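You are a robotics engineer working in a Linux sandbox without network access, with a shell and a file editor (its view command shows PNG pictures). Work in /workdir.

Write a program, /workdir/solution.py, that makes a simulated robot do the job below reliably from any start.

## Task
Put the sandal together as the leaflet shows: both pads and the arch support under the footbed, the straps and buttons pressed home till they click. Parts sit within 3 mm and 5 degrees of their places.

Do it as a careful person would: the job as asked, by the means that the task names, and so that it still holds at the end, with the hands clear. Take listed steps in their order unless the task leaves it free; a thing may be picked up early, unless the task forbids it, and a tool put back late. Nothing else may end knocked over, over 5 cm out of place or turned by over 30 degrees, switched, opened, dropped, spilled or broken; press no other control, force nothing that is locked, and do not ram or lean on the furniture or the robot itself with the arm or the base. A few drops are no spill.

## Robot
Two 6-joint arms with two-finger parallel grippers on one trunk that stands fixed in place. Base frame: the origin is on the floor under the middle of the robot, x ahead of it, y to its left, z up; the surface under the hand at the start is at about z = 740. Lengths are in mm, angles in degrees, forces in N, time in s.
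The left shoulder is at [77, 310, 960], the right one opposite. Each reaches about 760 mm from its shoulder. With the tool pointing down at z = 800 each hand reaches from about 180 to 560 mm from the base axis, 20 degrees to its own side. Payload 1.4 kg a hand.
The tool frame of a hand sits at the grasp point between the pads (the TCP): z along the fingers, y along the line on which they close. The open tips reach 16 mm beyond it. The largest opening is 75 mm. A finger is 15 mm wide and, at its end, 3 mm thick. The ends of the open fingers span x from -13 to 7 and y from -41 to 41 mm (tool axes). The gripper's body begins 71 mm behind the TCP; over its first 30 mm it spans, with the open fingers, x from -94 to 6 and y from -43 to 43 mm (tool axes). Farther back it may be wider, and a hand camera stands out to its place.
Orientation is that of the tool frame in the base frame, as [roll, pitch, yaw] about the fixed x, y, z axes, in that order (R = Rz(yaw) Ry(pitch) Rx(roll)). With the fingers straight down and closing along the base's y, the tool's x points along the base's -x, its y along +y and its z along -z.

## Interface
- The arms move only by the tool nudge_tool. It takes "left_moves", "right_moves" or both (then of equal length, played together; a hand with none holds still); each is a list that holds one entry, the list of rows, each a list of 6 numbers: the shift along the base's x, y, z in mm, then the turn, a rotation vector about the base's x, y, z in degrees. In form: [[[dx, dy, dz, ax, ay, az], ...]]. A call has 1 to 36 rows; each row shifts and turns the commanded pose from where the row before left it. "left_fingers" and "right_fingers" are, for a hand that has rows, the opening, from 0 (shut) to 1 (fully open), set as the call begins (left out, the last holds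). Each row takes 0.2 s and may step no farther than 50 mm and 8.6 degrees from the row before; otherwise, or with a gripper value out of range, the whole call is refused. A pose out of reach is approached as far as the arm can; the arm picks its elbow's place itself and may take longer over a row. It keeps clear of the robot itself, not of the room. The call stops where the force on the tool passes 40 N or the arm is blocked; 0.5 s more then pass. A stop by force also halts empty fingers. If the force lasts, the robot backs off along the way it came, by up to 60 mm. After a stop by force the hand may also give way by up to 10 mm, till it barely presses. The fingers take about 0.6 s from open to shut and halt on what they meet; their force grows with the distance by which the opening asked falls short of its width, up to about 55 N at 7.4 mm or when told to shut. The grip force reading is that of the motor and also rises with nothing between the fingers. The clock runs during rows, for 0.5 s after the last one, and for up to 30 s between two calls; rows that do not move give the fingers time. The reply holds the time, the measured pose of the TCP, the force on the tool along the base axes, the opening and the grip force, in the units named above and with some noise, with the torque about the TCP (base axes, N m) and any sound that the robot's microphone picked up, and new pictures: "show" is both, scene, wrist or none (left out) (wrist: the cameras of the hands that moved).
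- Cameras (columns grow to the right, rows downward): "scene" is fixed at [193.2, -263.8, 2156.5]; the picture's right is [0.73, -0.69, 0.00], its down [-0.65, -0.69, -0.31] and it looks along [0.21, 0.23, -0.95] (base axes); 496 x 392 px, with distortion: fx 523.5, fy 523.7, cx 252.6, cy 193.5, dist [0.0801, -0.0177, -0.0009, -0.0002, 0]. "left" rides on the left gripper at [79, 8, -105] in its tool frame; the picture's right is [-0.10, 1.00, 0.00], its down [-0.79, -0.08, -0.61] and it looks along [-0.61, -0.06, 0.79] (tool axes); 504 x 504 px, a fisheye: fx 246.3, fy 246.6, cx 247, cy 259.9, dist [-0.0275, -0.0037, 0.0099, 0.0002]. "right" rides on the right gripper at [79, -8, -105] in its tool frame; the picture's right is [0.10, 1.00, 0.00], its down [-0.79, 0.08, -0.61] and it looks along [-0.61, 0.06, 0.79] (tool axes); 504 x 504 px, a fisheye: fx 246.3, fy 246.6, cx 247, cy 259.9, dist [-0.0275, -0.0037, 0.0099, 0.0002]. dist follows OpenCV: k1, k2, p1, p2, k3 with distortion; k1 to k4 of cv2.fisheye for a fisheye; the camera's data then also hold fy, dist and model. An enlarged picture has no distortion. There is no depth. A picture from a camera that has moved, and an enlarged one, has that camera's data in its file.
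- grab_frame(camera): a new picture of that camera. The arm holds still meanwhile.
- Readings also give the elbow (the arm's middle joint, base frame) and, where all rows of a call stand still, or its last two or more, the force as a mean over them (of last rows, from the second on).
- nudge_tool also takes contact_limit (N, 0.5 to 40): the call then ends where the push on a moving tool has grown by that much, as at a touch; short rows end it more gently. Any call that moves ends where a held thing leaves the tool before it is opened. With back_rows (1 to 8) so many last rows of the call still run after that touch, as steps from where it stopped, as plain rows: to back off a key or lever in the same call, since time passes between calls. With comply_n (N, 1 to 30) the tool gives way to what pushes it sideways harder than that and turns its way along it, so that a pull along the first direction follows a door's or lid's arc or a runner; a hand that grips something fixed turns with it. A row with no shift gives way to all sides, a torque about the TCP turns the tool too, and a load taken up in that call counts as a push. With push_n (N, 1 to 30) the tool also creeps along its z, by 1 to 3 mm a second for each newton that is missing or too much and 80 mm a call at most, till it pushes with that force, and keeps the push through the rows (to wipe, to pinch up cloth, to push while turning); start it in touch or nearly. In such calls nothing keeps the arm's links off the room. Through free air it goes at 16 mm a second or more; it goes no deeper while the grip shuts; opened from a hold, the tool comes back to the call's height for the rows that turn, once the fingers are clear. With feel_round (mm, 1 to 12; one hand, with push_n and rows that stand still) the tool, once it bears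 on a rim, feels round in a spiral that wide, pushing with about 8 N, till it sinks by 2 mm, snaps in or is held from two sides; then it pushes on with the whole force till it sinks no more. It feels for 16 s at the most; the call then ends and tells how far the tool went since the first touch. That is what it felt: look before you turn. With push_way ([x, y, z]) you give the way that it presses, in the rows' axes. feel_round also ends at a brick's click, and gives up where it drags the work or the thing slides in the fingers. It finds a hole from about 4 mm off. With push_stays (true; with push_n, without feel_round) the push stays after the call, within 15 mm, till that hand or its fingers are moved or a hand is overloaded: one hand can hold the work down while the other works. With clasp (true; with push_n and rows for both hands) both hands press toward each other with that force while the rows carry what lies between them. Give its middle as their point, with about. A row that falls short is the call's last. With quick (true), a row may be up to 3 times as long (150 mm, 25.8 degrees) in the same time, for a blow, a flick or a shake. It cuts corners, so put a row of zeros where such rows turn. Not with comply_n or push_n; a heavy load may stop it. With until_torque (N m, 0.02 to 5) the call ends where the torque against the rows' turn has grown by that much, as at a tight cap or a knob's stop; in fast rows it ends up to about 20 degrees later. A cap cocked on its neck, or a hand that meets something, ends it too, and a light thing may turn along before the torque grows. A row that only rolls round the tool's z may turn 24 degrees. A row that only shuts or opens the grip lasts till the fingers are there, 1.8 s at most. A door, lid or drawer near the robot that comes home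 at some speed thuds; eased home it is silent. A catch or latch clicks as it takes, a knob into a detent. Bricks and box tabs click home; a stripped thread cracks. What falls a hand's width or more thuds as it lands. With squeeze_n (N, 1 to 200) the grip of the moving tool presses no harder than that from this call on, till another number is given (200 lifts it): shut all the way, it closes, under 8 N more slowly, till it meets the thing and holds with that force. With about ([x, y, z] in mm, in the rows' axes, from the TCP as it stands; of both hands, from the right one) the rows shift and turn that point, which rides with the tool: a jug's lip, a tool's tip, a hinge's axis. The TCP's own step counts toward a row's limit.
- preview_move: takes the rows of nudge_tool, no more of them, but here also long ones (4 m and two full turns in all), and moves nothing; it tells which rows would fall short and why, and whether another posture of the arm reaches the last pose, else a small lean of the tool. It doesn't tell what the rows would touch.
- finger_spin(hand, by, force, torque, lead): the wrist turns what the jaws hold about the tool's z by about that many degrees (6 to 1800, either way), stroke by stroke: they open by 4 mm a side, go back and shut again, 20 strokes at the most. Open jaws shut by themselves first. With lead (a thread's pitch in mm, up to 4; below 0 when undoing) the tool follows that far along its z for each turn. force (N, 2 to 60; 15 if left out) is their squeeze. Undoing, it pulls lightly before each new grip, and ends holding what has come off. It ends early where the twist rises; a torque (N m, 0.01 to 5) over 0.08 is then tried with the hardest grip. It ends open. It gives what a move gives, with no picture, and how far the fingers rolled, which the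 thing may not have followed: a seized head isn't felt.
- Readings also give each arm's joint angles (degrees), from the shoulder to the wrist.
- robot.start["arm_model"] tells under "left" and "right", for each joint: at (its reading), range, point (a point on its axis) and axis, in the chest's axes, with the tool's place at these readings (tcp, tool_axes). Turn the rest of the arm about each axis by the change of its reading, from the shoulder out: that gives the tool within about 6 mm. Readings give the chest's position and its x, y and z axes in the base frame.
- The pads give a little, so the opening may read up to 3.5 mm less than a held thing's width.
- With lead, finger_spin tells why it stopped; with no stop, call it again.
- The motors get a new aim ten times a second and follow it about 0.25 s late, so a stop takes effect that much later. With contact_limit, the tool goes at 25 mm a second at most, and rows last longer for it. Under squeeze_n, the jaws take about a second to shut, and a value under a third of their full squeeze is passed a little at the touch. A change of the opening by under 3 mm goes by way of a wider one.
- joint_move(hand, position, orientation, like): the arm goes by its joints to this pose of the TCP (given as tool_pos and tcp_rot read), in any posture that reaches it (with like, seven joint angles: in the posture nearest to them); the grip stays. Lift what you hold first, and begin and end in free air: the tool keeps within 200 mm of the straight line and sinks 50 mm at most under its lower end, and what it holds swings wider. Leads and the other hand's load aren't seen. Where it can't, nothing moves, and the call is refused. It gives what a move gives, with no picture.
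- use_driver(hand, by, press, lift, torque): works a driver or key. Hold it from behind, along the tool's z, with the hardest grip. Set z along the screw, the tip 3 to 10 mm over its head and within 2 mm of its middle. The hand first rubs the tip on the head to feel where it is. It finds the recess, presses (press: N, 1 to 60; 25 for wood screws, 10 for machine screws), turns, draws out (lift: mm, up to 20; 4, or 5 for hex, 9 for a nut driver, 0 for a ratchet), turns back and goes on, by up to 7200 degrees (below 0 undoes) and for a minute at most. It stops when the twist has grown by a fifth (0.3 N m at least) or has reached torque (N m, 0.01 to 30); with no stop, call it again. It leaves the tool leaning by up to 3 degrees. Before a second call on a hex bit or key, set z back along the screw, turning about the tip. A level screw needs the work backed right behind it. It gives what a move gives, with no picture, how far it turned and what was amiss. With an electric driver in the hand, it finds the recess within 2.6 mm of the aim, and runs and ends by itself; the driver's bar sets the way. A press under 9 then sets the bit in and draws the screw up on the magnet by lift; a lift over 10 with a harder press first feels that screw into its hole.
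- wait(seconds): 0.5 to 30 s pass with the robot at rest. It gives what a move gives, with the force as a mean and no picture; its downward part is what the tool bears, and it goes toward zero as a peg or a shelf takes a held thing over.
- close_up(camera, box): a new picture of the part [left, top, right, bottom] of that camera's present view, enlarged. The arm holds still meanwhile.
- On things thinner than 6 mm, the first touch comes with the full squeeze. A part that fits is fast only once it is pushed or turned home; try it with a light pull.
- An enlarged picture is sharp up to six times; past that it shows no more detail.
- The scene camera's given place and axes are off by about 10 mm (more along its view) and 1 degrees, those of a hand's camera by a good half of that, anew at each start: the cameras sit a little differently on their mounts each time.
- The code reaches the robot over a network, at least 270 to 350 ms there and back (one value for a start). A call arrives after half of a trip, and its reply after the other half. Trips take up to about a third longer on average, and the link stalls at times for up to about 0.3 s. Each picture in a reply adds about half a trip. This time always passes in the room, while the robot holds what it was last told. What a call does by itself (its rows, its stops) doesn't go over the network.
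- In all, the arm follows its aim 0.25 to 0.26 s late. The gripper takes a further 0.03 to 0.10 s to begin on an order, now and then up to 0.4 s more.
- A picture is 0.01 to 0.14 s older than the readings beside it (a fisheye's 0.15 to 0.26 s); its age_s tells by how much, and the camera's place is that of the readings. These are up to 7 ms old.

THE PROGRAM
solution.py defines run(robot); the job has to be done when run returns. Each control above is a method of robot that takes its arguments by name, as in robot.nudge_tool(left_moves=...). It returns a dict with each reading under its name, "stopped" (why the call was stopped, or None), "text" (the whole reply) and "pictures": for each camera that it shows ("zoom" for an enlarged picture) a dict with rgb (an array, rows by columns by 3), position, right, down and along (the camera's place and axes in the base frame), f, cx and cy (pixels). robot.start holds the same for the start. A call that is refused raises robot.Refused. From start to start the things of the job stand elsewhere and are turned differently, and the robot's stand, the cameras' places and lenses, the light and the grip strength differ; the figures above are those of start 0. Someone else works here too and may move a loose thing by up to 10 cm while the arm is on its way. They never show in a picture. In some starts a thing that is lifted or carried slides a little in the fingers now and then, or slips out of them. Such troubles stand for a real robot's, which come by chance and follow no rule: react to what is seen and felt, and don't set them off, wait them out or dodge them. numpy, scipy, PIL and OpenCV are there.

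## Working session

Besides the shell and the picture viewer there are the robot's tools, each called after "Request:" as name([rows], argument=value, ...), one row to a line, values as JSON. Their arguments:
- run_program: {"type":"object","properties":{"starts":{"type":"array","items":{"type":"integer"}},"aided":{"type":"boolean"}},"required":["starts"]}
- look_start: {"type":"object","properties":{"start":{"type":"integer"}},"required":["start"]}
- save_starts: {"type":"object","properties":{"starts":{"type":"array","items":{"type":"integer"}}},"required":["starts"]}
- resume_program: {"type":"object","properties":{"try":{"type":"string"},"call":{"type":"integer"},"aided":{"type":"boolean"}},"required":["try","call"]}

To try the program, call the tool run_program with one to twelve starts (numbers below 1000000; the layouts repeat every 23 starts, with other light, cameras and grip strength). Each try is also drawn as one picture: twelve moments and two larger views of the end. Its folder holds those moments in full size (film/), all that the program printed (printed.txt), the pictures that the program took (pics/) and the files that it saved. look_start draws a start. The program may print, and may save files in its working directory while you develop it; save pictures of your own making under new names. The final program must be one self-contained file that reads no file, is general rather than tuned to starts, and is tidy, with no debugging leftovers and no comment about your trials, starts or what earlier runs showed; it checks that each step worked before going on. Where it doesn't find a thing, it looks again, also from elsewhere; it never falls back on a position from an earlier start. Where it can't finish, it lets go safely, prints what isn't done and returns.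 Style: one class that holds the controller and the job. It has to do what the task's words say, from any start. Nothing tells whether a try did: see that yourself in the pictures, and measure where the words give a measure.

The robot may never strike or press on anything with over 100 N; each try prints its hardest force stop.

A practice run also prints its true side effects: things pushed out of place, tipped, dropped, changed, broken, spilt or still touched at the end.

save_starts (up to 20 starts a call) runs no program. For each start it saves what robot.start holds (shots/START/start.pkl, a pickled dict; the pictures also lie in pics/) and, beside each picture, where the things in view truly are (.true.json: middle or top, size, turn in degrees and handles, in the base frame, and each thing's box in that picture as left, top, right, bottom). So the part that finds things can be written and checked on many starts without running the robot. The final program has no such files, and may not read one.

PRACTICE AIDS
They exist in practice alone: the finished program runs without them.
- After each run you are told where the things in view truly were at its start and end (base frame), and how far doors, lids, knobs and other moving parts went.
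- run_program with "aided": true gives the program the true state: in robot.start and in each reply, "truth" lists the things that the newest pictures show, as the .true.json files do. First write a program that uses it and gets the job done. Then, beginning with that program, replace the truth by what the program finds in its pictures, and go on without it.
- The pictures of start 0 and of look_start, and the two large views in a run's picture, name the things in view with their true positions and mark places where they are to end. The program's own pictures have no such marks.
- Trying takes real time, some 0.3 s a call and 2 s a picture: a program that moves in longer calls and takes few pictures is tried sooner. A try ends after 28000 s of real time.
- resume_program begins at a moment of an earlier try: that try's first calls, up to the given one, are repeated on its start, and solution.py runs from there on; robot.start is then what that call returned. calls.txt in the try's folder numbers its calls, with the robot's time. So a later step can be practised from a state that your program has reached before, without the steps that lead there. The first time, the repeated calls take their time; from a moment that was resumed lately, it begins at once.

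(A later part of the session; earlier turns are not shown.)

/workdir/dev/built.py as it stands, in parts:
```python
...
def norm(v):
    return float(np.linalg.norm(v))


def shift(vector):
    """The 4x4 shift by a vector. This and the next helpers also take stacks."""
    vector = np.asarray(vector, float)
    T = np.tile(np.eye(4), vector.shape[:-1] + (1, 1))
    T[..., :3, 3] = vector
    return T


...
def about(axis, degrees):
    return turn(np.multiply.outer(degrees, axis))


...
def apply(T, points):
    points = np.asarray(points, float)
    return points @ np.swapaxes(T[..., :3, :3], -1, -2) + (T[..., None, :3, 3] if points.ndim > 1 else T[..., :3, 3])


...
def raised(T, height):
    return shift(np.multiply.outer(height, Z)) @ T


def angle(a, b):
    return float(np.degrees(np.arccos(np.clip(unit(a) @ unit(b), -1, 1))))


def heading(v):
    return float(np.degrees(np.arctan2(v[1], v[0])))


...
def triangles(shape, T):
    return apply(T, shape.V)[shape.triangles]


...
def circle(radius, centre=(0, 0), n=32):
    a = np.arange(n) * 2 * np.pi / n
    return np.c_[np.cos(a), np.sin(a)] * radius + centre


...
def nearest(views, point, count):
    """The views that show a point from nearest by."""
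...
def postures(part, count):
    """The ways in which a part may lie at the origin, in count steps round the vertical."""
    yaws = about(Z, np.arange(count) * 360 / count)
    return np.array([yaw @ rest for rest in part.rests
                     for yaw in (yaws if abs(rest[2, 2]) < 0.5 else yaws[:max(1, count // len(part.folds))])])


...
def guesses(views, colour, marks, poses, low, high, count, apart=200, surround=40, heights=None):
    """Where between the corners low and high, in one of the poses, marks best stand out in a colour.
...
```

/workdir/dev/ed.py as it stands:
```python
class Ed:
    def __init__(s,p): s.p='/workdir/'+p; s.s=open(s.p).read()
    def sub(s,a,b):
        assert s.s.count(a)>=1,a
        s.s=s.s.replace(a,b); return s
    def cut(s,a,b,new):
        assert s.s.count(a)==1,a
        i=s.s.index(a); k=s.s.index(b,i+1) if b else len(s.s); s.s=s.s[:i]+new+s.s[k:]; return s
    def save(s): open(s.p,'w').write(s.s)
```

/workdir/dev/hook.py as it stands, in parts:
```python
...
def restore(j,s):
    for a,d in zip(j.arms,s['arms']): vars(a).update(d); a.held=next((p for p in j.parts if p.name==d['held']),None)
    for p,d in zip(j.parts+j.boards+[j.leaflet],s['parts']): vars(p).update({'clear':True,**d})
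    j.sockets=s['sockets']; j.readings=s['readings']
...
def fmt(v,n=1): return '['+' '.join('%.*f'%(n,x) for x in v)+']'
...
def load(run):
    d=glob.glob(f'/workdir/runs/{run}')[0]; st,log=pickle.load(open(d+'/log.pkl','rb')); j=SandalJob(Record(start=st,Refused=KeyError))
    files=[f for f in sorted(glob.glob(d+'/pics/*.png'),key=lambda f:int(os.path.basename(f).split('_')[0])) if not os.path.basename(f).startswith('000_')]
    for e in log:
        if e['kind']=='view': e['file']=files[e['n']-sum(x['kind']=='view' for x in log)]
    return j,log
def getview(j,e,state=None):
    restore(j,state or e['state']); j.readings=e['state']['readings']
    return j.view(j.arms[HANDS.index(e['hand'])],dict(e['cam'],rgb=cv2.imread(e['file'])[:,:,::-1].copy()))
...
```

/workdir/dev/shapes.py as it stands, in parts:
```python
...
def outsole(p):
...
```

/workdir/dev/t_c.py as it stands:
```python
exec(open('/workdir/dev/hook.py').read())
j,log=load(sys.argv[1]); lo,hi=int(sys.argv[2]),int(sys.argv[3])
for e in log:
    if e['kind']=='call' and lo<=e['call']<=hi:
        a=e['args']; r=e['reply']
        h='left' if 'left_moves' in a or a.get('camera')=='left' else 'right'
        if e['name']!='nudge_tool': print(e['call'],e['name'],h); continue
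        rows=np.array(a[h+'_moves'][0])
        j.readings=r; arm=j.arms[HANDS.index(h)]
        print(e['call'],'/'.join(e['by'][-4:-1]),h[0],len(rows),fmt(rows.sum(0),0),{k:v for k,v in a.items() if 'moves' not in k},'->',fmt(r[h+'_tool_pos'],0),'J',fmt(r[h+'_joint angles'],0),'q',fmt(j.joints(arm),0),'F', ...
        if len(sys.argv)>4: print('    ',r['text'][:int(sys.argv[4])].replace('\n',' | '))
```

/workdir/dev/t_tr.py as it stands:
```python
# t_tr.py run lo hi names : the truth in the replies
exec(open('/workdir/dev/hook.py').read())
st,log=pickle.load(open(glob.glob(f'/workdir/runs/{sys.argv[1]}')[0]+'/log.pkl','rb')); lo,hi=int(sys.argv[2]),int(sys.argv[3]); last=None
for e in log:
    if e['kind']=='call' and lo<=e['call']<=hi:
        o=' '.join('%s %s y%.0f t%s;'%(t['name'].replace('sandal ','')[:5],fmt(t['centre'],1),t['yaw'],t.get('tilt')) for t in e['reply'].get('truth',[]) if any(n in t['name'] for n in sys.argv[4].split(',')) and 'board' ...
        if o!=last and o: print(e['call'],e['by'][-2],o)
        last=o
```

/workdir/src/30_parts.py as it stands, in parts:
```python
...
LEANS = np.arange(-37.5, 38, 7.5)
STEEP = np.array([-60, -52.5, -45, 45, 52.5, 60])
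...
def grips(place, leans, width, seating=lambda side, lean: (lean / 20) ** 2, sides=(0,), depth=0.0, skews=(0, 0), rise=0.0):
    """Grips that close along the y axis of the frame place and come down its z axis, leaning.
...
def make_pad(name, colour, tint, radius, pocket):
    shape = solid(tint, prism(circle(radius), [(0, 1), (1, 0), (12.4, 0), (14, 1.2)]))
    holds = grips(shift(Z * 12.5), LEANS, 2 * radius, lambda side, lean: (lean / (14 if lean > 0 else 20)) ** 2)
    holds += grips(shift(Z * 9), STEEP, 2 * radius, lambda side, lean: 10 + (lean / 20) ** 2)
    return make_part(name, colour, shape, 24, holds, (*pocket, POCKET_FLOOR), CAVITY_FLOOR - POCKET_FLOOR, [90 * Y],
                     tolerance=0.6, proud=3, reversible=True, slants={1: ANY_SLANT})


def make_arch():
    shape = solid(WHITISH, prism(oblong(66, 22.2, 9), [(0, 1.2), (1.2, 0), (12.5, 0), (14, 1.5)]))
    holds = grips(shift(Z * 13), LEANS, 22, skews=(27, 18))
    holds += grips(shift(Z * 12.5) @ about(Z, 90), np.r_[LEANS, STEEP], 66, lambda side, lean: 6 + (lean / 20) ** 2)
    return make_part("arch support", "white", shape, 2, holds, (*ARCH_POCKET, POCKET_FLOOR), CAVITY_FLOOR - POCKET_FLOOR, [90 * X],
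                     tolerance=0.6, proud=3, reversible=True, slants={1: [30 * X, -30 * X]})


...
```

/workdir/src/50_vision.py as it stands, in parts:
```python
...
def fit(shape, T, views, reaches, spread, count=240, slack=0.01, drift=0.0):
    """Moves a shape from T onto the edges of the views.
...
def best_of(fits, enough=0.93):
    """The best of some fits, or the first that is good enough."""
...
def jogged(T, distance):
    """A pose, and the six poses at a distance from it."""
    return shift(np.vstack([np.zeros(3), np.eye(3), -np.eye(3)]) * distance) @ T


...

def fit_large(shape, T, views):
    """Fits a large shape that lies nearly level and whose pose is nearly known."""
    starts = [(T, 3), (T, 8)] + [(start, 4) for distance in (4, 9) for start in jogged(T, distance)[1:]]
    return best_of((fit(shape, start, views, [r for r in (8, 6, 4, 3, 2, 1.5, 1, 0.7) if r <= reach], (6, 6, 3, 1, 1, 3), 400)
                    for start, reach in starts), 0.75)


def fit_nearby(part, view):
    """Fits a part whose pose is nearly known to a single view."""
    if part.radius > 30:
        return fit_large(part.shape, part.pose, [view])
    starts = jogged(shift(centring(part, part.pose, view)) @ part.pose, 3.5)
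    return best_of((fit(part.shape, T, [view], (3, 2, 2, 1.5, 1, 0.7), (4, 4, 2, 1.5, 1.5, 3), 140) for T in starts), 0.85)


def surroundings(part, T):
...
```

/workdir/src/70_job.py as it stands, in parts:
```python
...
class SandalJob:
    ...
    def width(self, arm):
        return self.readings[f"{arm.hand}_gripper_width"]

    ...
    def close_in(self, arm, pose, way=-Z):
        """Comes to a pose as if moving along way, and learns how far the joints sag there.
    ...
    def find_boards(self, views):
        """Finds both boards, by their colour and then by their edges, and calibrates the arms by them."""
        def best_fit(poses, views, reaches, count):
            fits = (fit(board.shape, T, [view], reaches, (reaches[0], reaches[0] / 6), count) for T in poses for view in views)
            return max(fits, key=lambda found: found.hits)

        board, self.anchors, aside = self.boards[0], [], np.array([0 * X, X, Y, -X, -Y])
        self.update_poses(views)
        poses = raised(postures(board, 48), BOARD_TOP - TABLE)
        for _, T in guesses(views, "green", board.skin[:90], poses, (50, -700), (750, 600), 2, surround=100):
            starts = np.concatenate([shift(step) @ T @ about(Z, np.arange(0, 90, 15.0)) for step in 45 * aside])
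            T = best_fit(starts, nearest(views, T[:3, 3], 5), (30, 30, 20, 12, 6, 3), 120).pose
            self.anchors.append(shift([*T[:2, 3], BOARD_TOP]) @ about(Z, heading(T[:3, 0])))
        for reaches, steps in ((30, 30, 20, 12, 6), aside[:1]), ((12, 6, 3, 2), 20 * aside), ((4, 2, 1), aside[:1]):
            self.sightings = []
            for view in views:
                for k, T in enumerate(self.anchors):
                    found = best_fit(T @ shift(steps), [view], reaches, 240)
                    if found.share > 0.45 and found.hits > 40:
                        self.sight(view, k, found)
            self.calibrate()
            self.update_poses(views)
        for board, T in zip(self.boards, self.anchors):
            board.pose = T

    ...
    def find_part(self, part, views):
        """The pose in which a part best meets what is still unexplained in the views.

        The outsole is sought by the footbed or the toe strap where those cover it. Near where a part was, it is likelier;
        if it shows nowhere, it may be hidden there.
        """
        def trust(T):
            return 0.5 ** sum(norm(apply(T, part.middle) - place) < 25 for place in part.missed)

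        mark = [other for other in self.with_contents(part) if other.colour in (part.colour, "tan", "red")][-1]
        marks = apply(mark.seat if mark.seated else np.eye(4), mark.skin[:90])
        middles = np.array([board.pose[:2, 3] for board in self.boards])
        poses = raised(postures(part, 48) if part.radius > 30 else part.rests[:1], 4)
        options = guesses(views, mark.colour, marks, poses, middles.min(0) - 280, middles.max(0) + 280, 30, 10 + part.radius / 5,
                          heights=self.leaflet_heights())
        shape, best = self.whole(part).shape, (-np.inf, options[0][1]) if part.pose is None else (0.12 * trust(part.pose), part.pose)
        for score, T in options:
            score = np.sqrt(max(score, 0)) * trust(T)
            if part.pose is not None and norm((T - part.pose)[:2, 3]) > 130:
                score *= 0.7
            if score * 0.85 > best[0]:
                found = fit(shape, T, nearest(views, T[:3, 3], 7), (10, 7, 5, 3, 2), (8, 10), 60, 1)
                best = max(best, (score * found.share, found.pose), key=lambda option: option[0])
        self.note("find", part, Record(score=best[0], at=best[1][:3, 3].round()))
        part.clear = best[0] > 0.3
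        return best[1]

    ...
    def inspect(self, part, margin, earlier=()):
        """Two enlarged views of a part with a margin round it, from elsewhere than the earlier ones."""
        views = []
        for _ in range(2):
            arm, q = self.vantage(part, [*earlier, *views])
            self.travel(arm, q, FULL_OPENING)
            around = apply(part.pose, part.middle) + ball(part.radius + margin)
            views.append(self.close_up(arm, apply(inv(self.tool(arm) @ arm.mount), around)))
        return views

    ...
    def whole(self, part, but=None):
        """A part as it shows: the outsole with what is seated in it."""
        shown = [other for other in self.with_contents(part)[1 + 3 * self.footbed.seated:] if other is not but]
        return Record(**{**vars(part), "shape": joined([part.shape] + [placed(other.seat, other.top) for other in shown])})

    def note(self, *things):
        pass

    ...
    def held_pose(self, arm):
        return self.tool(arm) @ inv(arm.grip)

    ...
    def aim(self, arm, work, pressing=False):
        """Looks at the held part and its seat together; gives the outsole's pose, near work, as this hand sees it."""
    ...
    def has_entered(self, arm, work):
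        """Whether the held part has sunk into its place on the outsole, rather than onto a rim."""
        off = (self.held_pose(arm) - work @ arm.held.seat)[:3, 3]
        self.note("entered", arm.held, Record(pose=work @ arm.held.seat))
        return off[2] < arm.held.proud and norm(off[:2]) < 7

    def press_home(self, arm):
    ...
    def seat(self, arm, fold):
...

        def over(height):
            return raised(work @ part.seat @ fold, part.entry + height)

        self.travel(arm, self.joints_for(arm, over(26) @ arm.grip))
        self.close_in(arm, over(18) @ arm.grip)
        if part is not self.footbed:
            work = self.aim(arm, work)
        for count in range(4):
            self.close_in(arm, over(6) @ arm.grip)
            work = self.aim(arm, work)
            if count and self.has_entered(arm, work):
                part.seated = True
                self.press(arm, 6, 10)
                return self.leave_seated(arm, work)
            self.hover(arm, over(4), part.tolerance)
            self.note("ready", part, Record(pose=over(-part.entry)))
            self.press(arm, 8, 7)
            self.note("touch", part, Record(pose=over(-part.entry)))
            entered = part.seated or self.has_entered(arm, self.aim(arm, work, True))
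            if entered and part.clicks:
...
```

View /workdir/pics/a.png

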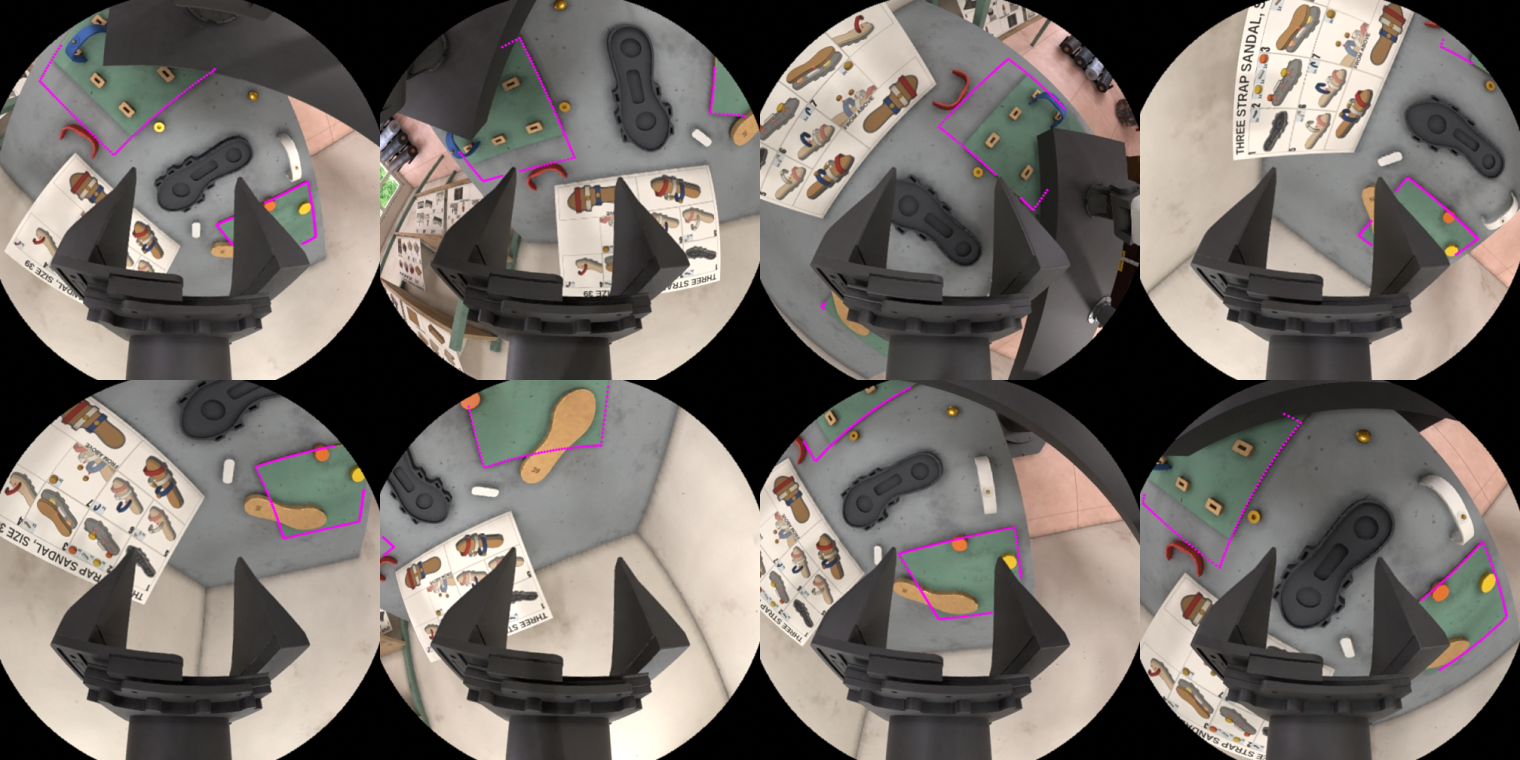

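```bash
cd /workdir; python - <<'EOF'
import sys; sys.path.insert(0,'dev')
from ed import Ed
e=Ed('src/70_job.py')
e.sub('''            starts = np.concatenate([shift(step) @ T @ about(Z, np.arange(0, 90, 15.0)) for step in 45 * aside])
            T = best_fit(starts, nearest(views, T[:3, 3], 5), (30, 30, 20, 12, 6, 3), 120).pose
            self.anchors.append(shift([*T[:2, 3], BOARD_TOP]) @ about(Z, heading(T[:3, 0])))
''','''            for _ in range(2):
                T = best_fit(T @ starts, nearest(views, T[:3, 3], 5), (30, 30, 20, 12, 6, 3), 120).pose
                T = shift([*T[:2, 3], BOARD_TOP]) @ about(Z, heading(T[:3, 0]))
            self.anchors.append(T)
''')
e.sub('''        poses = raised(postures(board, 48), BOARD_TOP - TABLE)
        for _, T in guesses(''','''        poses = raised(postures(board, 48), BOARD_TOP - TABLE)
        starts = np.concatenate([about(Z, np.arange(0, 90, 15.0)), shift(35 * aside[1:]), shift(70 * aside[1:])])
        for _, T in guesses(''')
e.save()
EOF
export OMP_NUM_THREADS=1; python dev/t_calb.py '024_*' '028_*' '029_*' '031_*' '033_*' > o2.txt; awk '{print $1,$3,$5,$7,$8,$NF}' o2.txt | paste - - - 
```

```text
208 n25 -5.0 [0.2 0.2] 2.7	209 n25 -3.4 [0.3 -0.3] 1.8	211 n23 -3.6 [-0.1 -0.1] 2.2
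216 n24 -3.8 [0.2 0.0] 3.7	217 n20 -5.5 [0.3 -0.0] 6.2	219 n23 -9.6 [-0.2 0.8] 5.7
227 n22 -2.2 [0.6 -0.1] 2.3	229 n24 -4.0 [-0.1 0.0] 1.2	230 n25 -3.5 [0.2 0.6] 1.7
231 n24 -5.0 [0.3 0.3] 1.8	232 n25 -3.8 [0.2 -0.3] 3.9	234 n22 -6.0 [-0.1 -0.0] 5.9
239 n25 -3.4 [0.2 0.1] 2.4	240 n21 -5.2 [0.3 -0.1] 3.8	242 n26 -10.4 [-0.2 -0.6] 7.5
250 n23 -2.9 [0.6 -0.1] 0.8	253 n25 -5.4 [0.1 0.4] 1.9	254 n25 -4.1 [0.3 0.3] 2.9
255 n25 -3.3 [0.2 -0.3] 1.9	257 n21 -5.6 [-0.1 0.2] 2.4	259 n23 -4.6 [-0.2 0.2] 2.6
263 n21 -4.6 [0.3 0.1] 3.5	271 n25 -7.7 [0.7 0.1] 3.1	273 n22 -10.2 [0.6 0.0] 7.1
303 n21 -5.0 [-0.1 0.0] 2.6	306 n25 -4.4 [0.0 0.2] 3.6	308 n25 -3.0 [0.3 0.1] 2.0
309 n20 -5.3 [0.3 -0.1] 4.4	310 n24 -3.3 [0.6 0.1] 2.2	311 n24 -4.7 [-0.2 0.7] 2.9
312 n22 -6.8 [-0.1 -0.3] 4.5	313 n24 -4.0 [-0.2 -0.1] 2.8	314 n24 -7.7 [-0.3 0.2] 5.9
315 n25 -5.3 [0.1 -0.4] 6.1	316 n25 -7.2 [-0.0 -0.1] 5.8	317 n25 -9.8 [0.1 0.4] 7.1
318 n24 -7.1 [-0.2 0.3] 6.6	319 n22 -4.5 [0.6 -0.0] 1.9	320 n22 -2.6 [-0.6 0.0] 1.5
321 n24 -3.4 [-0.1 0.1] 1.9		
```

```bash
cd /workdir; python - <<'EOF'
import sys; sys.path.insert(0,'dev')
from ed import Ed
e=Ed('src/50_vision.py')
e.cut('def fit_large(shape, T, views):','def fit_nearby(part, view):','''def fit_large(shape, T, views):
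    """Fits a large shape that lies nearly level and whose pose is nearly known. After a poor fit, it looks farther off."""
    def best_from(starts):
        return best_of((fit(shape, start, views, [r for r in (8, 6, 4, 3, 2, 1.5, 1, 0.7) if r <= reach], (6, 6, 3, 1, 1, 3), 400)
                        for start, reach in starts), 0.75)

    found = best_from([(T, 3), (T, 8)] + [(start, 4) for distance in (4, 9) for start in jogged(T, distance)[1:]])
    if found.share < 0.5:
        steps = np.vstack([circle(11, n=8), circle(19, n=12)])
        other = best_from((start, 6) for start in shift(np.c_[steps, np.zeros(len(steps))]) @ T)
        found = other if other.share > max(found.share + 0.1, 0.5) else found
    return found


''')
e.save()
EOF
cat > /tmp/t.py <<'EOF'
exec(open('/workdir/dev/hook.py').read())
j,log=load('033_start317')
for c in 132,196,260,517,554:
    n=[x for x in log if x['kind']=='aim' and x['call']==c][0]
    vs=[x for x in log if x['kind']=='view' and x['call']<=c][-1 if c==517 else -2:]
    views=[getview(j,e,n['state']) for e in vs]; arm=views[0].arm
    for v in views: v.blockers=[triangles(arm.held.shape,inv(v.pose)@j.held_pose(arm))]
    f=fit_large(j.whole(j.outsole).shape,j.outsole.pose,views); print(c,'%.2f'%f.share,fmt(gap(f.pose,j.outsole.pose)))
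EOF
python /tmp/t.py; python dev/t_c.py 033_start317 858 866 400 | cut -c1-330;  python dev/t_tr.py 033_start317 850 935 button; python dev/t_g.py 033_start317:857-,857,860,925
```

```text
132 0.87 [15.5 -9.9 0.0 0.4 -0.1 -1.8]
196 0.85 [15.3 -9.6 -0.1 0.4 0.2 -1.7]
260 0.74 [13.3 -10.3 0.2 0.7 0.0 -1.1]
517 0.89 [9.9 -5.5 -3.4 0.2 0.2 3.1]
554 0.65 [-14.8 9.3 -7.0 -0.3 0.4 1.2]
858 travel/follow_route/drive r 7 [-14 -6 -37 3 -8 -23] {'right_fingers': 0.4117501065209224} -> [317 -246 797] J [22 8 0 145 9 99 -29] q [22 8 131 23 9 -29] F [1 -0 2] w 30.9
     time: 2061.4 | left_tool_pos: [237.0, 300.6, 1012.5] | left_tcp_rot: [178.1, 4.6, -178.1] | left_force: [0.7, -0.9, -0.3] | left_mean force: [1.45, -0.61, 0.35] | left_torque: [-0.1, -0.03, 0.05] | left_gripper_width: 74.8 | left_grasp_force: 0.0 | left_joint angles: [1.1, -14.8, 0.0, 109.4, 80.9, 92.1, 3.0] | left_elbow: [
859 come_to/close_in/drive r 3 [3 1 -5 0 0 1] {} -> [320 -248 790] J [22 10 0 145 7 99 -30] q [22 10 131 21 9 -30] F [-4 -0 1] w 30.9
     time: 2062.9 | left_tool_pos: [236.9, 300.6, 1012.5] | left_tcp_rot: [178.1, 4.6, -178.1] | left_force: [1.5, -0.9, 0.9] | left_torque: [-0.05, -0.01, 0.07] | left_gripper_width: 74.8 | left_grasp_force: 0.0 | left_joint angles: [1.1, -14.8, 0.0, 109.4, 80.9, 92.1, 3.0] | left_elbow: [11.4, 301.8, 1218.7] | right_tool_pos: 
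860 close_up right
861 come_to/close_in/drive r 3 [5 1 -12 1 -2 1] {} -> [325 -245 780] J [22 12 0 146 2 99 -30] q [22 12 133 15 9 -30] F [-4 -0 3] w 30.9
     time: 2064.9 | left_tool_pos: [236.9, 300.6, 1012.5] | left_tcp_rot: [178.1, 4.6, -178.1] | left_force: [1.1, -0.8, 1.1] | left_torque: [-0.06, -0.04, 0.01] | left_gripper_width: 74.8 | left_grasp_force: 0.2 | left_joint angles: [1.1, -14.8, 0.0, 109.4, 80.9, 92.1, 3.0] | left_elbow: [11.4, 301.8, 1218.7] | right_tool_pos: 
862 come_to/close_in/drive r 3 [0 -1 -1 -0 -0 0] {} -> [324 -246 778] J [22 12 0 147 1 99 -30] q [22 12 133 14 9 -30] F [-3 -0 2] w 30.9
     time: 2066.3 | left_tool_pos: [236.9, 300.6, 1012.5] | left_tcp_rot: [178.1, 4.6, -178.1] | left_force: [0.7, 0.5, 0.2] | left_torque: [-0.05, -0.04, 0.04] | left_gripper_width: 74.8 | left_grasp_force: 0.0 | left_joint angles: [1.1, -14.8, 0.0, 109.4, 80.9, 92.1, 3.0] | left_elbow: [11.4, 301.8, 1218.7] | right_tool_pos: [
863 come_to/glide/drive r 6 [8 0 -18 -0 0 0] {} -> [333 -247 761] J [21 17 0 146 -4 99 -31] q [21 17 132 10 9 -31] F [-4 -0 2] w 30.9
     time: 2068.3 | left_tool_pos: [236.9, 300.6, 1012.5] | left_tcp_rot: [178.1, 4.6, -178.1] | left_force: [1.2, -0.1, 0.2] | left_torque: [-0.09, -0.04, 0.04] | left_gripper_width: 74.8 | left_grasp_force: 0.0 | left_joint angles: [1.1, -14.8, 0.0, 109.4, 80.9, 92.1, 3.0] | left_elbow: [11.4, 301.8, 1218.7] | right_tool_pos: 
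864 bring/grasp/set_fingers r 3 [0 0 0 0 0 0] {'right_fingers': 0.0} -> [334 -247 762] J [21 17 0 146 -4 99 -32] q [21 17 132 10 9 -32] F [-1 1 4] w 18.0
     time: 2070.1 | left_tool_pos: [236.8, 300.6, 1012.5] | left_tcp_rot: [178.1, 4.6, -178.1] | left_force: [1.1, 0.2, 0.2] | left_mean force: [1.14, -0.77, 0.15] | left_torque: [-0.02, -0.07, 0.04] | left_gripper_width: 74.8 | left_grasp_force: 0.2 | left_joint angles: [1.1, -14.8, 0.0, 109.4, 80.9, 92.1, 3.0] | left_elbow: [1
865 lift/glide/drive r 4 [-2 -2 39 -0 0 0] {} -> [335 -247 766] J [21 16 0 146 -3 99 -32] q [21 16 132 11 9 -32] F [-2 -0 8] w 0.2
     time: 2071.4 | left_tool_pos: [236.6, 300.5, 1012.7] | left_tcp_rot: [178.2, 4.5, -178.1] | left_force: [0.0, 0.0, -0.4] | left_torque: [-0.01, 0.04, 0.0] | left_gripper_width: 74.8 | left_grasp_force: 0.0 | left_joint angles: [1.1, -14.8, 0.0, 109.4, 81.0, 92.1, 3.0] | left_elbow: [11.4, 301.8, 1218.7] | right_tool_pos: [3
866 attempt/free_hands/drive r 1 [-0 -0 20 -0 0 0] {} -> [338 -247 785] J [21 12 0 145 1 99 -32] q [21 12 131 15 9 -32] F [-0 1 -2] w 0.2
     time: 2072.4 | left_tool_pos: [236.6, 300.5, 1012.7] | left_tcp_rot: [178.2, 4.5, -178.1] | left_force: [0.6, -0.1, 0.4] | left_torque: [0.0, 0.03, -0.01] | left_gripper_width: 74.8 | left_grasp_force: 0.1 | left_joint angles: [1.1, -14.8, 0.0, 109.4, 81.0, 92.1, 3.0] | left_elbow: [11.4, 301.8, 1218.7] | right_tool_pos: [3
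850 inspect strap [417.0 -69.0 746.0] y2 t0; strap [340.0 -242.0 751.0] y69 t39;
864 set_fingers strap [417.0 -69.0 746.0] y2 t0; strap [341.0 -242.0 751.0] y71 t45;
865 drive strap [417.0 -69.0 746.0] y2 t0; strap [345.0 -243.0 751.0] y69 t40;
930 drive strap [417.0 -69.0 746.0] y2 t0; strap [350.0 -244.0 790.0] y69 t41;
931 look_at strap [417.0 -69.0 746.0] y2 t0; strap [348.0 -245.0 790.0] y69 t41;
932 drive strap [417.0 -69.0 746.0] y2 t0; strap [406.0 26.0 853.0] y168 t1;
933 drive strap [417.0 -69.0 746.0] y2 t0; strap [406.0 26.0 845.0] y169 t1;
934 aim strap [417.0 -69.0 746.0] y2 t0; strap [406.0 26.0 844.0] y169 t1;
```

View /workdir/pics/a.png

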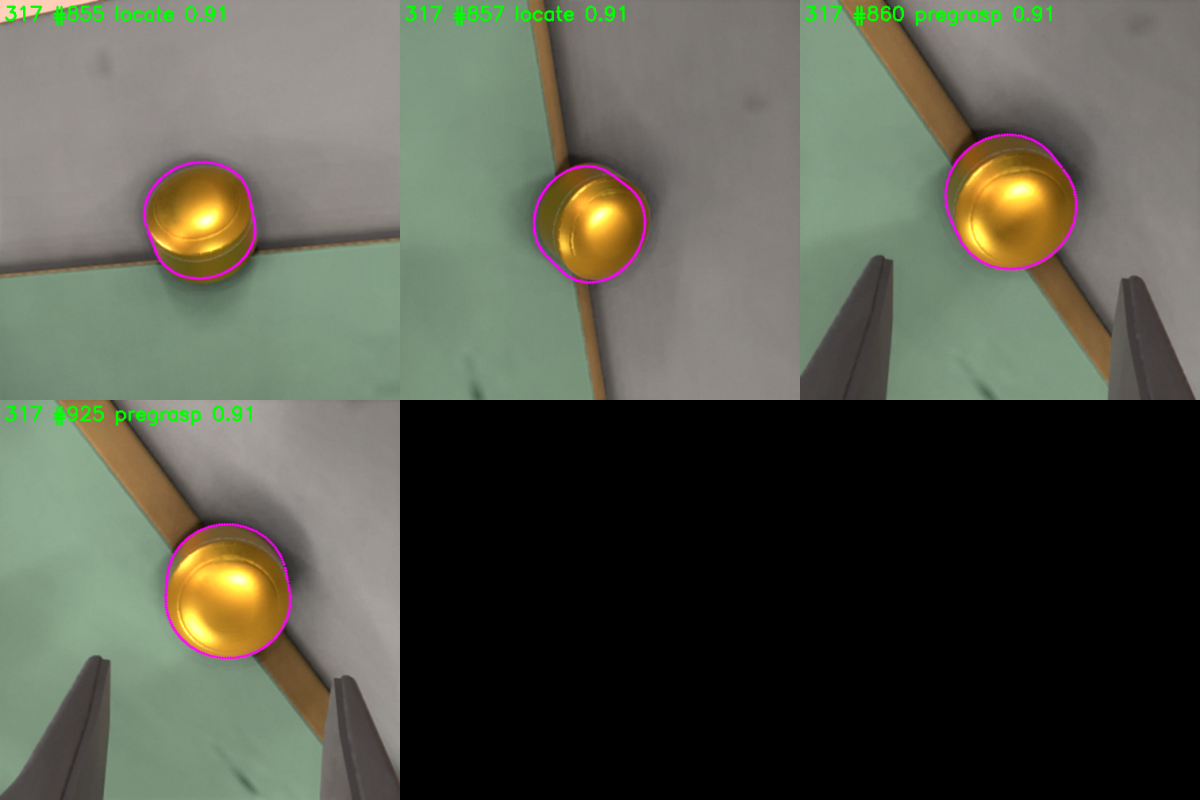

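```bash
cd /workdir; grep -E '^#[0-9]+ ball' runs/033_start314/notes.txt | grep -vE ' (align|leave|find|grip|place) ' | sed 's/ merit=.*//' | cut -c1-100; python dev/t_tr.py 033_start314 140 185 outsole,ball | cut -c1-100; echo; grep -E '^#[0-9]+ (bins|bmid)|^   ' runs/033_start319/notes.txt | grep -vE ' (align|leave|find|place|aim|ready) ' | sed 's/ merit=.*//' | cut -c1-100
```

```text
#150 ball locate d[0.3 2.4 2.1 1.5 -6.4 69.6] tilt 1 share=0.99
#150 ball plan  hand=0 k=10 cost=7.17 ease=0.00 skew=0.00
#153 ball pregrasp d[2.4 -2.8 1.2 0.8 0.1 -1.2] tilt 0 share=0.90
#157 ball closed w 40.5 off=[ 1.   1.3 -1.8  0.4 -0.2  0. ] opening=51.97
#163 ball aim [-0.9 1.9 2.0 -0.2 0.7 0.1] share=0.68
#166 ball aim [-1.6 2.3 1.1 0.0 1.0 0.1] share=0.58
#168 ball ready [-0.4 -0.1 11.0 -0.1 -0.3 -0.2] F[0 0 3]
#169 ball touch [0.2 -0.4 1.8 -0.2 -0.4 0.0] F[-7 8 14]
#171 ball aim [-1.3 2.6 -1.0 0.1 1.1 0.2] share=0.64
#171 ball entered [-0.1 -0.7 3.9 2.6 0.1 180.0] F[-7 8 14]
#175 ball aim [-1.1 2.1 1.5 0.1 1.1 0.2] share=0.65
#175 ball entered [-1.7 1.7 6.4 3.3 -0.6 179.6] F[-2 1 2]
#181 ball ready [-1.0 0.0 8.7 0.3 0.1 0.1] F[0 1 4]
#182 ball touch [-0.5 -0.9 1.2 -0.1 -0.2 0.1] F[-2 2 12]
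#184 ball aim [-1.9 1.9 -1.1 0.1 1.3 0.1] share=0.63
#184 ball entered [0.3 -0.7 3.8 -3.5 0.1 -179.8] F[-2 2 12]
#188 ball aim [-1.6 1.7 1.4 -0.1 1.2 -0.0] share=0.64
#188 ball entered [-0.9 1.3 5.7 -4.4 0.6 -179.7] F[-7 8 2]
#189 ball ready [-0.4 -0.3 9.6 0.2 -0.1 -0.1] F[-2 3 3]
#190 ball touch [-0.3 -0.3 1.5 0.2 -0.1 -0.0] F[-2 2 13]
#192 ball aim [-1.7 2.0 -0.9 0.1 1.3 0.1] share=0.64
#192 ball entered [-0.1 -0.6 3.9 3.7 -0.5 179.8] F[-2 2 13]
#196 ball aim [-1.3 2.0 1.2 -0.1 1.1 0.1] share=0.69
#196 ball entered [0.1 -2.1 5.3 2.8 0.9 179.4] F[-9 10 4]
#205 ball ready [-0.3 0.5 8.0 0.1 0.2 -0.0] F[-6 6 2]
#206 ball touch [0.7 -0.9 1.0 -0.1 0.0 0.1] F[-10 11 14]
#208 ball aim [-1.7 1.9 -1.0 0.1 1.3 0.1] share=0.63
#208 ball entered [1.1 -0.8 3.3 -3.9 -0.1 -179.8] F[-10 11 14]
#215 ball down [0.9 -0.0 2.9 -0.1 0.1 0.3] F[0 2 8]
#268 ball locate d[1.6 -1.2 -2.8 3.2 -3.1 0.3] tilt 0 share=0.98
#268 ball plan  hand=1 k=5 cost=0.26 ease=0.26 skew=0.00
#272 ball pregrasp d[1.6 3.9 -0.4 -0.1 -0.4 -0.2] tilt 1 share=0.99
#276 ball closed w 40.4 off=[ 0.6  2.  -0.2 -0.  -0.1 -0.1] opening=51.97
#282 ball aim [2.5 4.5 -0.2 0.4 0.4 0.3] share=0.73
#285 ball aim [1.3 4.3 -1.7 0.3 0.8 0.2] share=0.84
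#287 ball ready [-0.3 0.5 9.0 -0.1 -0.0 0.0] F[-8 -3 2]
#288 ball touch [-1.0 1.9 3.1 0.6 0.4 -0.1] F[-1 -1 12]
#290 ball aim [1.4 4.2 -3.7 0.2 0.5 0.1] share=0.83
#290 ball entered [-1.1 2.0 5.1 0.9 0.7 15.0] F[-1 -1 12]
#294 ball aim [1.4 4.2 -2.0 0.2 0.6 0.1] share=0.84
#294 ball entered [1.1 1.3 6.5 -0.3 0.1 15.2] F[-1 -0 3]
#298 ball ready [-0.2 -0.6 8.9 0.1 -0.1 -0.1] F[0 -0 3]
#299 ball touch [-0.3 -0.0 -2.5 0.4 0.1 -0.2] F[-7 -5 12]
#301 ball aim [1.6 4.5 -3.7 0.1 0.7 0.3] share=0.79
#301 ball entered [-0.5 -0.3 -0.8 0.7 -0.1 14.6] F[-7 -5 12]
#308 ball check  off=0.84 share=1.00
140 set_fingers outso [495.0 -58.0 749.0] y-75 t0; ball  [575.0 202.0 756.0] y76 t0;
157 set_fingers outso [495.0 -58.0 749.0] y-75 t0; ball  [575.0 202.0 756.0] y75 t2;
158 drive outso [495.0 -58.0 749.0] y-75 t0; ball  [574.0 202.0 791.0] y75 t1;
159 look_at outso [495.0 -58.0 749.0] y-75 t0; ball  [573.0 202.0 791.0] y75 t2;
160 drive outso [495.0 -58.0 749.0] y-75 t0; ball  [509.0 -114.0 781.0] y114 t0;
161 drive outso [495.0 -58.0 749.0] y-75 t0; ball  [510.0 -113.0 773.0] y114 t0;
162 aim outso [495.0 -58.0 749.0] y-75 t0; ball  [510.0 -113.0 772.0] y114 t0;
164 drive outso [495.0 -58.0 749.0] y-75 t0; ball  [510.0 -114.0 766.0] y114 t2;
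165 aim outso [495.0 -58.0 749.0] y-75 t0; ball  [511.0 -115.0 767.0] y114 t2;
166 aim outso [495.0 -58.0 749.0] y-75 t0; ball  [511.0 -115.0 766.0] y114 t2;
167 drive outso [495.0 -58.0 749.0] y-75 t0; ball  [510.0 -114.0 763.0] y114 t1;
168 drive outso [495.0 -58.0 749.0] y-75 t0; ball  [509.0 -113.0 764.0] y114 t1;
169 press outso [495.0 -58.0 749.0] y-75 t0; ball  [510.0 -114.0 757.0] y114 t2;
172 drive outso [495.0 -58.0 749.0] y-75 t0; ball  [509.0 -113.0 767.0] y114 t2;
173 drive outso [495.0 -58.0 749.0] y-75 t0; ball  [508.0 -111.0 760.0] y114 t1;
174 aim outso [495.0 -58.0 749.0] y-75 t0; ball  [508.0 -112.0 759.0] y114 t1;
176 drive outso [495.0 -58.0 749.0] y-75 t0; ball  [513.0 -117.0 763.0] y114 t2;
177 drive outso [495.0 -58.0 749.0] y-75 t0; ball  [507.0 -112.0 761.0] y114 t1;
178 drive outso [495.0 -58.0 749.0] y-75 t0; ball  [509.0 -112.0 761.0] y114 t1;
179 drive outso [495.0 -58.0 749.0] y-75 t0; ball  [509.0 -111.0 761.0] y114 t1;
180 drive outso [495.0 -58.0 749.0] y-75 t0; ball  [511.0 -113.0 763.0] y114 t1;
181 drive outso [495.0 -58.0 749.0] y-75 t0; ball  [509.0 -113.0 762.0] y114 t1;
182 press outso [495.0 -58.0 749.0] y-75 t0; ball  [510.0 -114.0 757.0] y114 t1;
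185 drive outso [495.0 -58.0 749.0] y-75 t0; ball  [508.0 -113.0 763.0] y115 t1;

     #209  snap
     #245  snap
     #275  snap
#287 bmid locate d[0.5 -0.1 1.8 -43.4 9.1 165.6] tilt 36 share=0.91
#287 bmid plan  hand=1 k=4 cost=28.93 ease=10.60 skew=4.54
#290 bmid pregrasp d[-0.3 1.1 2.2 0.4 0.6 0.7] tilt 35 share=0.91
#294 bmid closed w 18.6 off=[-0.1  0.3 -0.1 -0.1 -0.1 -0.1] opening=30.62
#296 bmid grip [0.0 0.0 0.0 0.0 0.0 0.0] share=0.00
#298 bmid grip [0.4 0.4 -1.5 0.6 -0.7 1.1] share=0.92
#301 bmid grip [-2.8 -0.3 2.0 -2.3 11.1 -2.6] share=0.96
#303 bmid down [-1.0 -1.1 -1.6 -0.3 0.2 -0.0] F[-1 -2 8]
#310 bmid locate d[-1.5 3.9 -2.0 -22.7 -24.0 91.6] tilt 0 share=0.90
#310 bmid plan  hand=1 k=45 cost=1.21 ease=1.21 skew=0.00
#313 bmid pregrasp d[-0.5 0.1 0.8 1.0 -0.4 0.1] tilt 1 share=0.88
#317 bmid closed w 18.7 off=[ 0.2  0.6  0.5 -0.   0.1 -0.2] opening=29.97
#319 bmid grip [-0.2 0.1 0.3 -0.3 -0.8 -0.0] share=1.00
#323 bmid grip [-0.3 0.0 0.2 0.1 0.8 -0.1] share=0.88
#326 bmid grip [-0.2 0.0 0.2 0.2 0.2 -0.0] share=0.96
     #329  snap
#329 bmid touch [-0.4 -0.9 -1.2 -0.1 0.0 0.1] F[2 2 11]
#337 bmid check  off=0.67 share=0.85
#341 bins locate d[4.3 0.9 5.7 8.2 45.4 0.7] tilt 39 share=0.92
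#341 bins plan  hand=1 k=41 cost=16.43 ease=0.75 skew=8.82
#344 bins pregrasp d[0.8 -1.9 2.5 -0.9 0.5 2.7] tilt 39 share=0.88
#348 bins closed w 0.0 off=[ 0.9 -1.1  1.  -0.1 -0.1 -0. ] opening=31.06
#404 bmid check  off=0.95 share=0.83
#408 bins locate d[4.3 0.6 -2.2 -174.1 5.0 -15.6] tilt 180 share=0.81
#408 bins plan  hand=1 k=122 cost=40.95 ease=1.47 skew=0.00
#411 bins pregrasp d[-2.5 -0.4 -0.2 -0.1 0.7 -0.1] tilt 179 share=0.99
#415 bins closed w 18.8 off=[ 0.2  0.2 -1.2  0.  -0.2 -0.2] opening=29.99
#417 bins grip [-0.2 0.2 0.2 -0.7 -0.6 -0.1] share=0.99
     #418 stopped in row 19 (right hand): the held thing left the tool; the commanded pose is now th
#471 bmid check  off=0.93 share=0.83
#476 bins locate d[1.3 0.6 -8.0 -78.9 154.7 -12.4] tilt 179 share=0.88
#476 bins plan  hand=0 k=122 cost=41.44 ease=2.27 skew=0.00
#479 bins pregrasp d[2.4 -1.6 1.7 0.1 -0.0 -0.2] tilt 179 share=0.99
#483 bins closed w 18.9 off=[-0.5  2.4 -0.1 -0.2 -0.3  0.3] opening=29.99
#485 bins grip [-0.5 -0.0 1.4 1.1 -3.1 0.6] share=0.98
#488 bins grip [-0.3 0.0 0.4 0.2 -0.2 0.1] share=0.98
#490 bins down [0.3 -0.6 -0.7 -0.7 0.1 0.5] F[1 1 1]
#497 bins locate d[6.9 3.2 -3.1 -4.6 165.6 12.1] tilt 90 share=0.76
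#497 bins plan  hand=1 k=107 cost=19.53 ease=0.01 skew=0.00
#501 bins pregrasp d[-2.7 0.0 -0.9 -2.6 0.3 1.1] tilt 87 share=0.91
#505 bins closed w 18.6 off=[ 0.7  0.2  0.7 -0.1 -0.   0.1] opening=29.99
#507 bins grip [-0.7 0.2 -0.1 -0.2 0.5 0.1] share=1.00
#510 bins grip [-0.3 0.1 0.2 0.2 0.8 0.2] share=1.00
#512 bins down [-3.1 -0.3 -1.4 0.5 0.9 -0.3] F[0 -5 8]
#519 bins locate d[-1.4 -4.0 -1.9 29.6 -18.7 -117.6] tilt 0 share=0.90
#519 bins plan  hand=1 k=45 cost=1.70 ease=1.67 skew=0.00
#522 bins pregrasp d[-1.7 0.8 1.0 0.9 -0.1 0.6] tilt 1 share=0.91
#526 bins closed w 18.7 off=[-0.4  0.7  0.3 -0.2 -0.1  0.1] opening=29.97
#528 bins grip [-0.3 0.1 -0.1 -0.6 -0.9 0.1] share=1.00
#532 bins grip [-0.1 0.0 0.0 0.3 0.4 0.1] share=0.80
#535 bins grip [0.0 0.1 0.2 0.3 -0.5 0.2] share=0.93
     #537  snap
#537 bins touch [-0.9 0.7 -1.7 0.5 0.2 -0.1] F[-6 -4 10]
#545 bins check  off=0.80 share=0.90
#559 bmid check  off=0.58 share=0.83
#563 bins check  off=0.83 share=0.86
```

```bash
cd /workdir; python - <<'EOF'
import sys; sys.path.insert(0,'dev')
from ed import Ed
e=Ed('src/70_job.py')
e.sub('''        for count in range(4):
            self.close_in(arm, over(6) @ arm.grip)
            work = self.aim(arm, work)
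            if count and self.has_entered(arm, work):
''','''        at_rest, entered = work, False
        for _ in range(4):
            self.close_in(arm, over(6) @ arm.grip)
            work = self.aim(arm, work)
            if entered and self.has_entered(arm, work) and ((work - at_rest) @ part.seat)[2, 3] > 4:
''')
e.sub("(0.12 * trust(part.pose), part.pose)","(0.08 * trust(part.pose), part.pose)")
e.save()
EOF
cat > /tmp/t.py <<'EOF'
exec(open('/workdir/dev/hook.py').read())
R=[]
for d in sorted(sum((glob.glob('/workdir/runs/'+g) for g in ['028_*','029_*','031_*','033_*']),[])):
    j,log=load(os.path.basename(d)); prev=None
    for e in log:
        if e['kind']=='entered' and prev=='touch' and e['part'] in('heel pad','ball pad','arch support'):
            restore(j,e['state']); arm=next(a for a in j.arms if a.held)
            low=apply(arm.grip,HAND+OPENS*j.width(arm))[:,2].min(); off=(j.held_pose(arm)-e['found']['pose'])[:3,3]
            R.append((round(angle(arm.grip[:3,2],-Z)),round(low,1),round(off[2],1),round(norm(off[:2]),1),d[-3:],e['part'][:4]))
        if e['kind'] in('touch','entered'): prev=e['kind']
print(len(R)); 
for r in sorted(R):
    if r[0]>=15 or r[2]>2: print(*r,end=' | ')
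print(); print(np.percentile([r[1] for r in R if r[0]<15],[0,10,50,90,100]))
EOF
python /tmp/t.py
```

```text
126
0 5.8 3.6 1.2 239 heel | 0 6.3 5.0 1.9 303 arch | 0 8.0 2.2 0.7 232 arch | 0 8.8 4.6 2.3 257 heel | 1 5.6 4.7 2.9 303 heel | 1 6.2 3.6 0.6 250 heel | 1 6.2 4.4 0.7 309 heel | 1 6.5 3.3 0.5 250 heel | 1 7.7 5.1 0.8 232 heel | 1 7.9 4.5 0.8 232 heel | 2 5.8 3.5 0.2 321 ball | 2 6.0 4.9 1.9 319 heel | 2 6.3 5.5 1.8 231 ball | 2 7.0 5.1 2.3 314 ball | 3 6.4 4.2 1.2 255 heel | 6 5.8 4.0 1.0 309 ball | 9 6.8 4.7 0.7 263 heel | 9 6.9 4.9 0.8 263 heel | 9 7.1 5.2 2.2 263 heel | 14 4.4 2.4 0.8 263 ball | 15 5.0 1.0 0.8 315 heel | 15 5.1 1.6 1.0 316 arch | 15 5.4 1.4 0.4 240 arch | 15 5.4 4.6 1.7 263 arch | 15 6.0 0.1 0.2 259 arch | 15 6.1 0.2 0.6 230 arch | 15 6.2 -0.3 0.4 310 heel | 15 6.6 -0.6 0.7 309 arch | 15 6.9 -0.2 0.5 253 heel | 15 7.3 -0.5 0.6 257 arch | 15 7.4 -1.0 0.8 308 arch | 16 5.3 3.5 1.1 263 arch | 16 5.3 5.0 2.2 263 arch | 16 5.6 0.9 0.5 259 heel | 18 5.1 1.4 0.9 263 arch | 18 8.1 -1.7 0.4 271 ball | 22 5.2 2.1 1.0 321 arch | 22 5.3 1.5 0.6 311 ball | 22 5.8 0.9 0.4 308 ball | 22 6.0 0.5 1.0 315 arch | 22 6.5 0.9 0.9 250 arch | 23 4.7 3.7 0.8 242 arch | 23 5.5 1.9 0.8 313 arch | 23 6.4 3.8 1.2 314 arch | 23 6.5 -0.1 0.4 313 ball | 24 4.3 2.6 1.4 242 arch | 24 5.7 6.1 2.3 273 heel | 24 6.8 0.2 0.4 273 arch | 25 5.9 1.0 1.0 314 arch | 26 3.8 2.9 0.8 257 ball | 26 5.9 1.2 1.4 319 arch | 29 5.2 1.9 0.8 239 arch | 30 4.3 2.0 0.2 310 ball | 30 4.6 2.3 0.7 316 ball | 30 5.0 1.8 0.0 239 ball | 30 5.7 1.1 0.2 319 ball | 30 5.7 1.1 0.6 250 ball | 30 6.3 0.6 0.5 306 ball | 30 6.4 0.1 0.2 242 ball | 30 6.9 0.6 0.5 306 arch | 31 4.4 2.5 0.2 318 ball | 31 5.4 1.2 0.4 273 ball | 37 2.9 3.3 1.3 314 ball | 37 5.1 1.6 0.7 310 arch | 38 2.4 3.9 0.7 314 ball | 38 2.5 3.9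 0.7 314 ball | 38 2.6 3.8 0.8 314 ball | 38 4.0 2.8 1.4 242 ball | 38 4.0 5.6 1.8 242 ball | 38 5.2 5.3 0.7 253 arch | 39 4.2 2.6 0.5 230 heel | 39 4.2 2.8 0.7 230 heel | 39 4.7 2.1 1.8 253 arch | 
[4.4 5.1 6.3 7.9 9. ]
```

```bash
cd /workdir; python - <<'EOF'
import sys; sys.path.insert(0,'dev')
from ed import Ed
e=Ed('src/70_job.py')
e.sub('''        """Whether the held part has sunk into its place on the outsole, rather than onto a rim."""
        off = (self.held_pose(arm) - work @ arm.held.seat)[:3, 3]
        self.note("entered", arm.held, Record(pose=work @ arm.held.seat))
        return off[2] < arm.held.proud and norm(off[:2]) < 7
''','''        """Whether the held part has sunk into its place on the outsole, as far as the fingertips let it, rather than onto a rim."""
        part = arm.held
        off, tips = (self.held_pose(arm) - work @ part.seat)[:3, 3], apply(arm.grip, HAND + OPENS * arm.span)[:, 2].min()
        self.note("entered", part, Record(pose=work @ part.seat))
        return off[2] < max(part.proud, part.entry - max(tips - 1.5, 1)) and norm(off[:2]) < 7
''')
e.save()
e=Ed('src/30_parts.py')
e.sub("holds += grips(shift(Z * 9), STEEP, 2 * radius, lambda side, lean: 10 + (lean / 20) ** 2)","holds += grips(shift(Z * 9), STEEP, 2 * radius, lambda side, lean: np.inf)")
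e.sub('''    holds += grips(shift(Z * 12.5) @ about(Z, 90), np.r_[LEANS, STEEP], 66, lambda side, lean: 6 + (lean / 20) ** 2)
''','''    holds += grips(shift(Z * 12.5) @ about(Z, 90), np.r_[LEANS, STEEP], 66, lambda side, lean: 6 + (lean / 20) ** 2 if lean in LEANS else np.inf)
''')
e.save()
EOF
grep -E '^#[0-9]+ (foot|outs)|^   ' runs/033_start315/notes.txt | grep -vE ' (align|leave|find|aim|ready|grip) ' | sed 's/ merit=.*//' | cut -c1-100 | head -40
```

```text
#40 outs survey 
#40 outs work [474 -180 740] cost=69.94 stay=413.10
#61 outs work [474 -180 740] cost=42.04 stay=412.85
#65 outs locate d[4.4 -0.6 -0.2 -0.1 -0.7 -0.1] tilt 0 share=0.96
#65 outs plan  hand=0 k=0 cost=inf ease=inf skew=8.70
#65 outs pull  cost=14.68
#68 outs pregrasp d[1.6 0.2 2.3 -0.3 0.8 0.0] tilt 1 share=0.68
#71 outs hooked  way=[-99. -17.   0.]
#110 outs survey 
#114 outs locate d[2.5 -0.0 1.2 -0.3 -0.5 -0.1] tilt 0 share=0.92
#114 outs plan  hand=1 k=480 cost=45.92 ease=3.88 skew=2.07
#117 outs pregrasp d[1.2 1.3 3.9 -0.7 0.1 0.1] tilt 0 share=0.89
#121 outs closed w 67.3 off=[ 2.2  0.1 -0.4 -0.1  0.  -0.3] opening=75.00
#123 outs place  place=0 goals=60 cost=42.05
#128 outs down [1.2 0.1 3.0 -0.0 0.1 -0.1] F[-1 -1 6]
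#135 outs locate d[-0.1 -1.5 3.6 0.2 -0.2 -0.1] tilt 0 share=0.97
#243 foot locate d[1.2 0.3 1.6 0.3 -1.2 -0.3] tilt 1 share=0.99
#243 foot plan  hand=0 k=0 cost=inf ease=0.00 skew=7.39
#277 outs survey 
#277 outs work [426 -132 740] cost=15.31 stay=81.68
#281 outs locate d[2.8 0.8 1.1 -0.2 -1.0 0.3] tilt 0 share=0.88
#281 outs plan  hand=1 k=480 cost=17.38 ease=2.07 skew=2.07
#284 outs pregrasp d[-1.2 0.5 2.9 -0.4 0.4 0.1] tilt 1 share=0.81
#288 outs closed w 67.9 off=[-0.9  1.3  0.8 -0.2  0.1  0.1] opening=75.00
#290 outs place  place=0 goals=60 cost=15.31
#295 outs down [0.6 0.5 3.6 -0.2 -0.1 -0.2] F[-1 -2 5]
#302 outs locate d[-0.5 0.3 3.0 0.2 0.1 0.1] tilt 0 share=0.88
#319 foot locate d[1.1 0.2 1.3 0.2 -1.2 -0.3] tilt 1 share=0.98
#319 foot plan  hand=0 k=235 cost=2.28 ease=0.00 skew=0.00
#322 foot pregrasp d[0.1 -1.0 0.3 0.1 0.3 -0.1] tilt 0 share=0.99
#326 foot closed w 54.1 off=[ 0.1 -0.3  0.6  0.   0.4  0.2] opening=65.54
#328 foot place  place=0 goals=1 cost=2.28
#336 foot touch [-0.5 0.3 -1.3 -0.2 0.3 0.2] F[-7 8 12]
#337 foot entered [-0.4 -0.4 -0.6 0.4 0.1 0.4] F[-7 8 12]
#344 foot check  off=0.56 share=1.00
     #371  snap
     #404  snap
     #434  snap
     #465  snap
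     #497  snap
```

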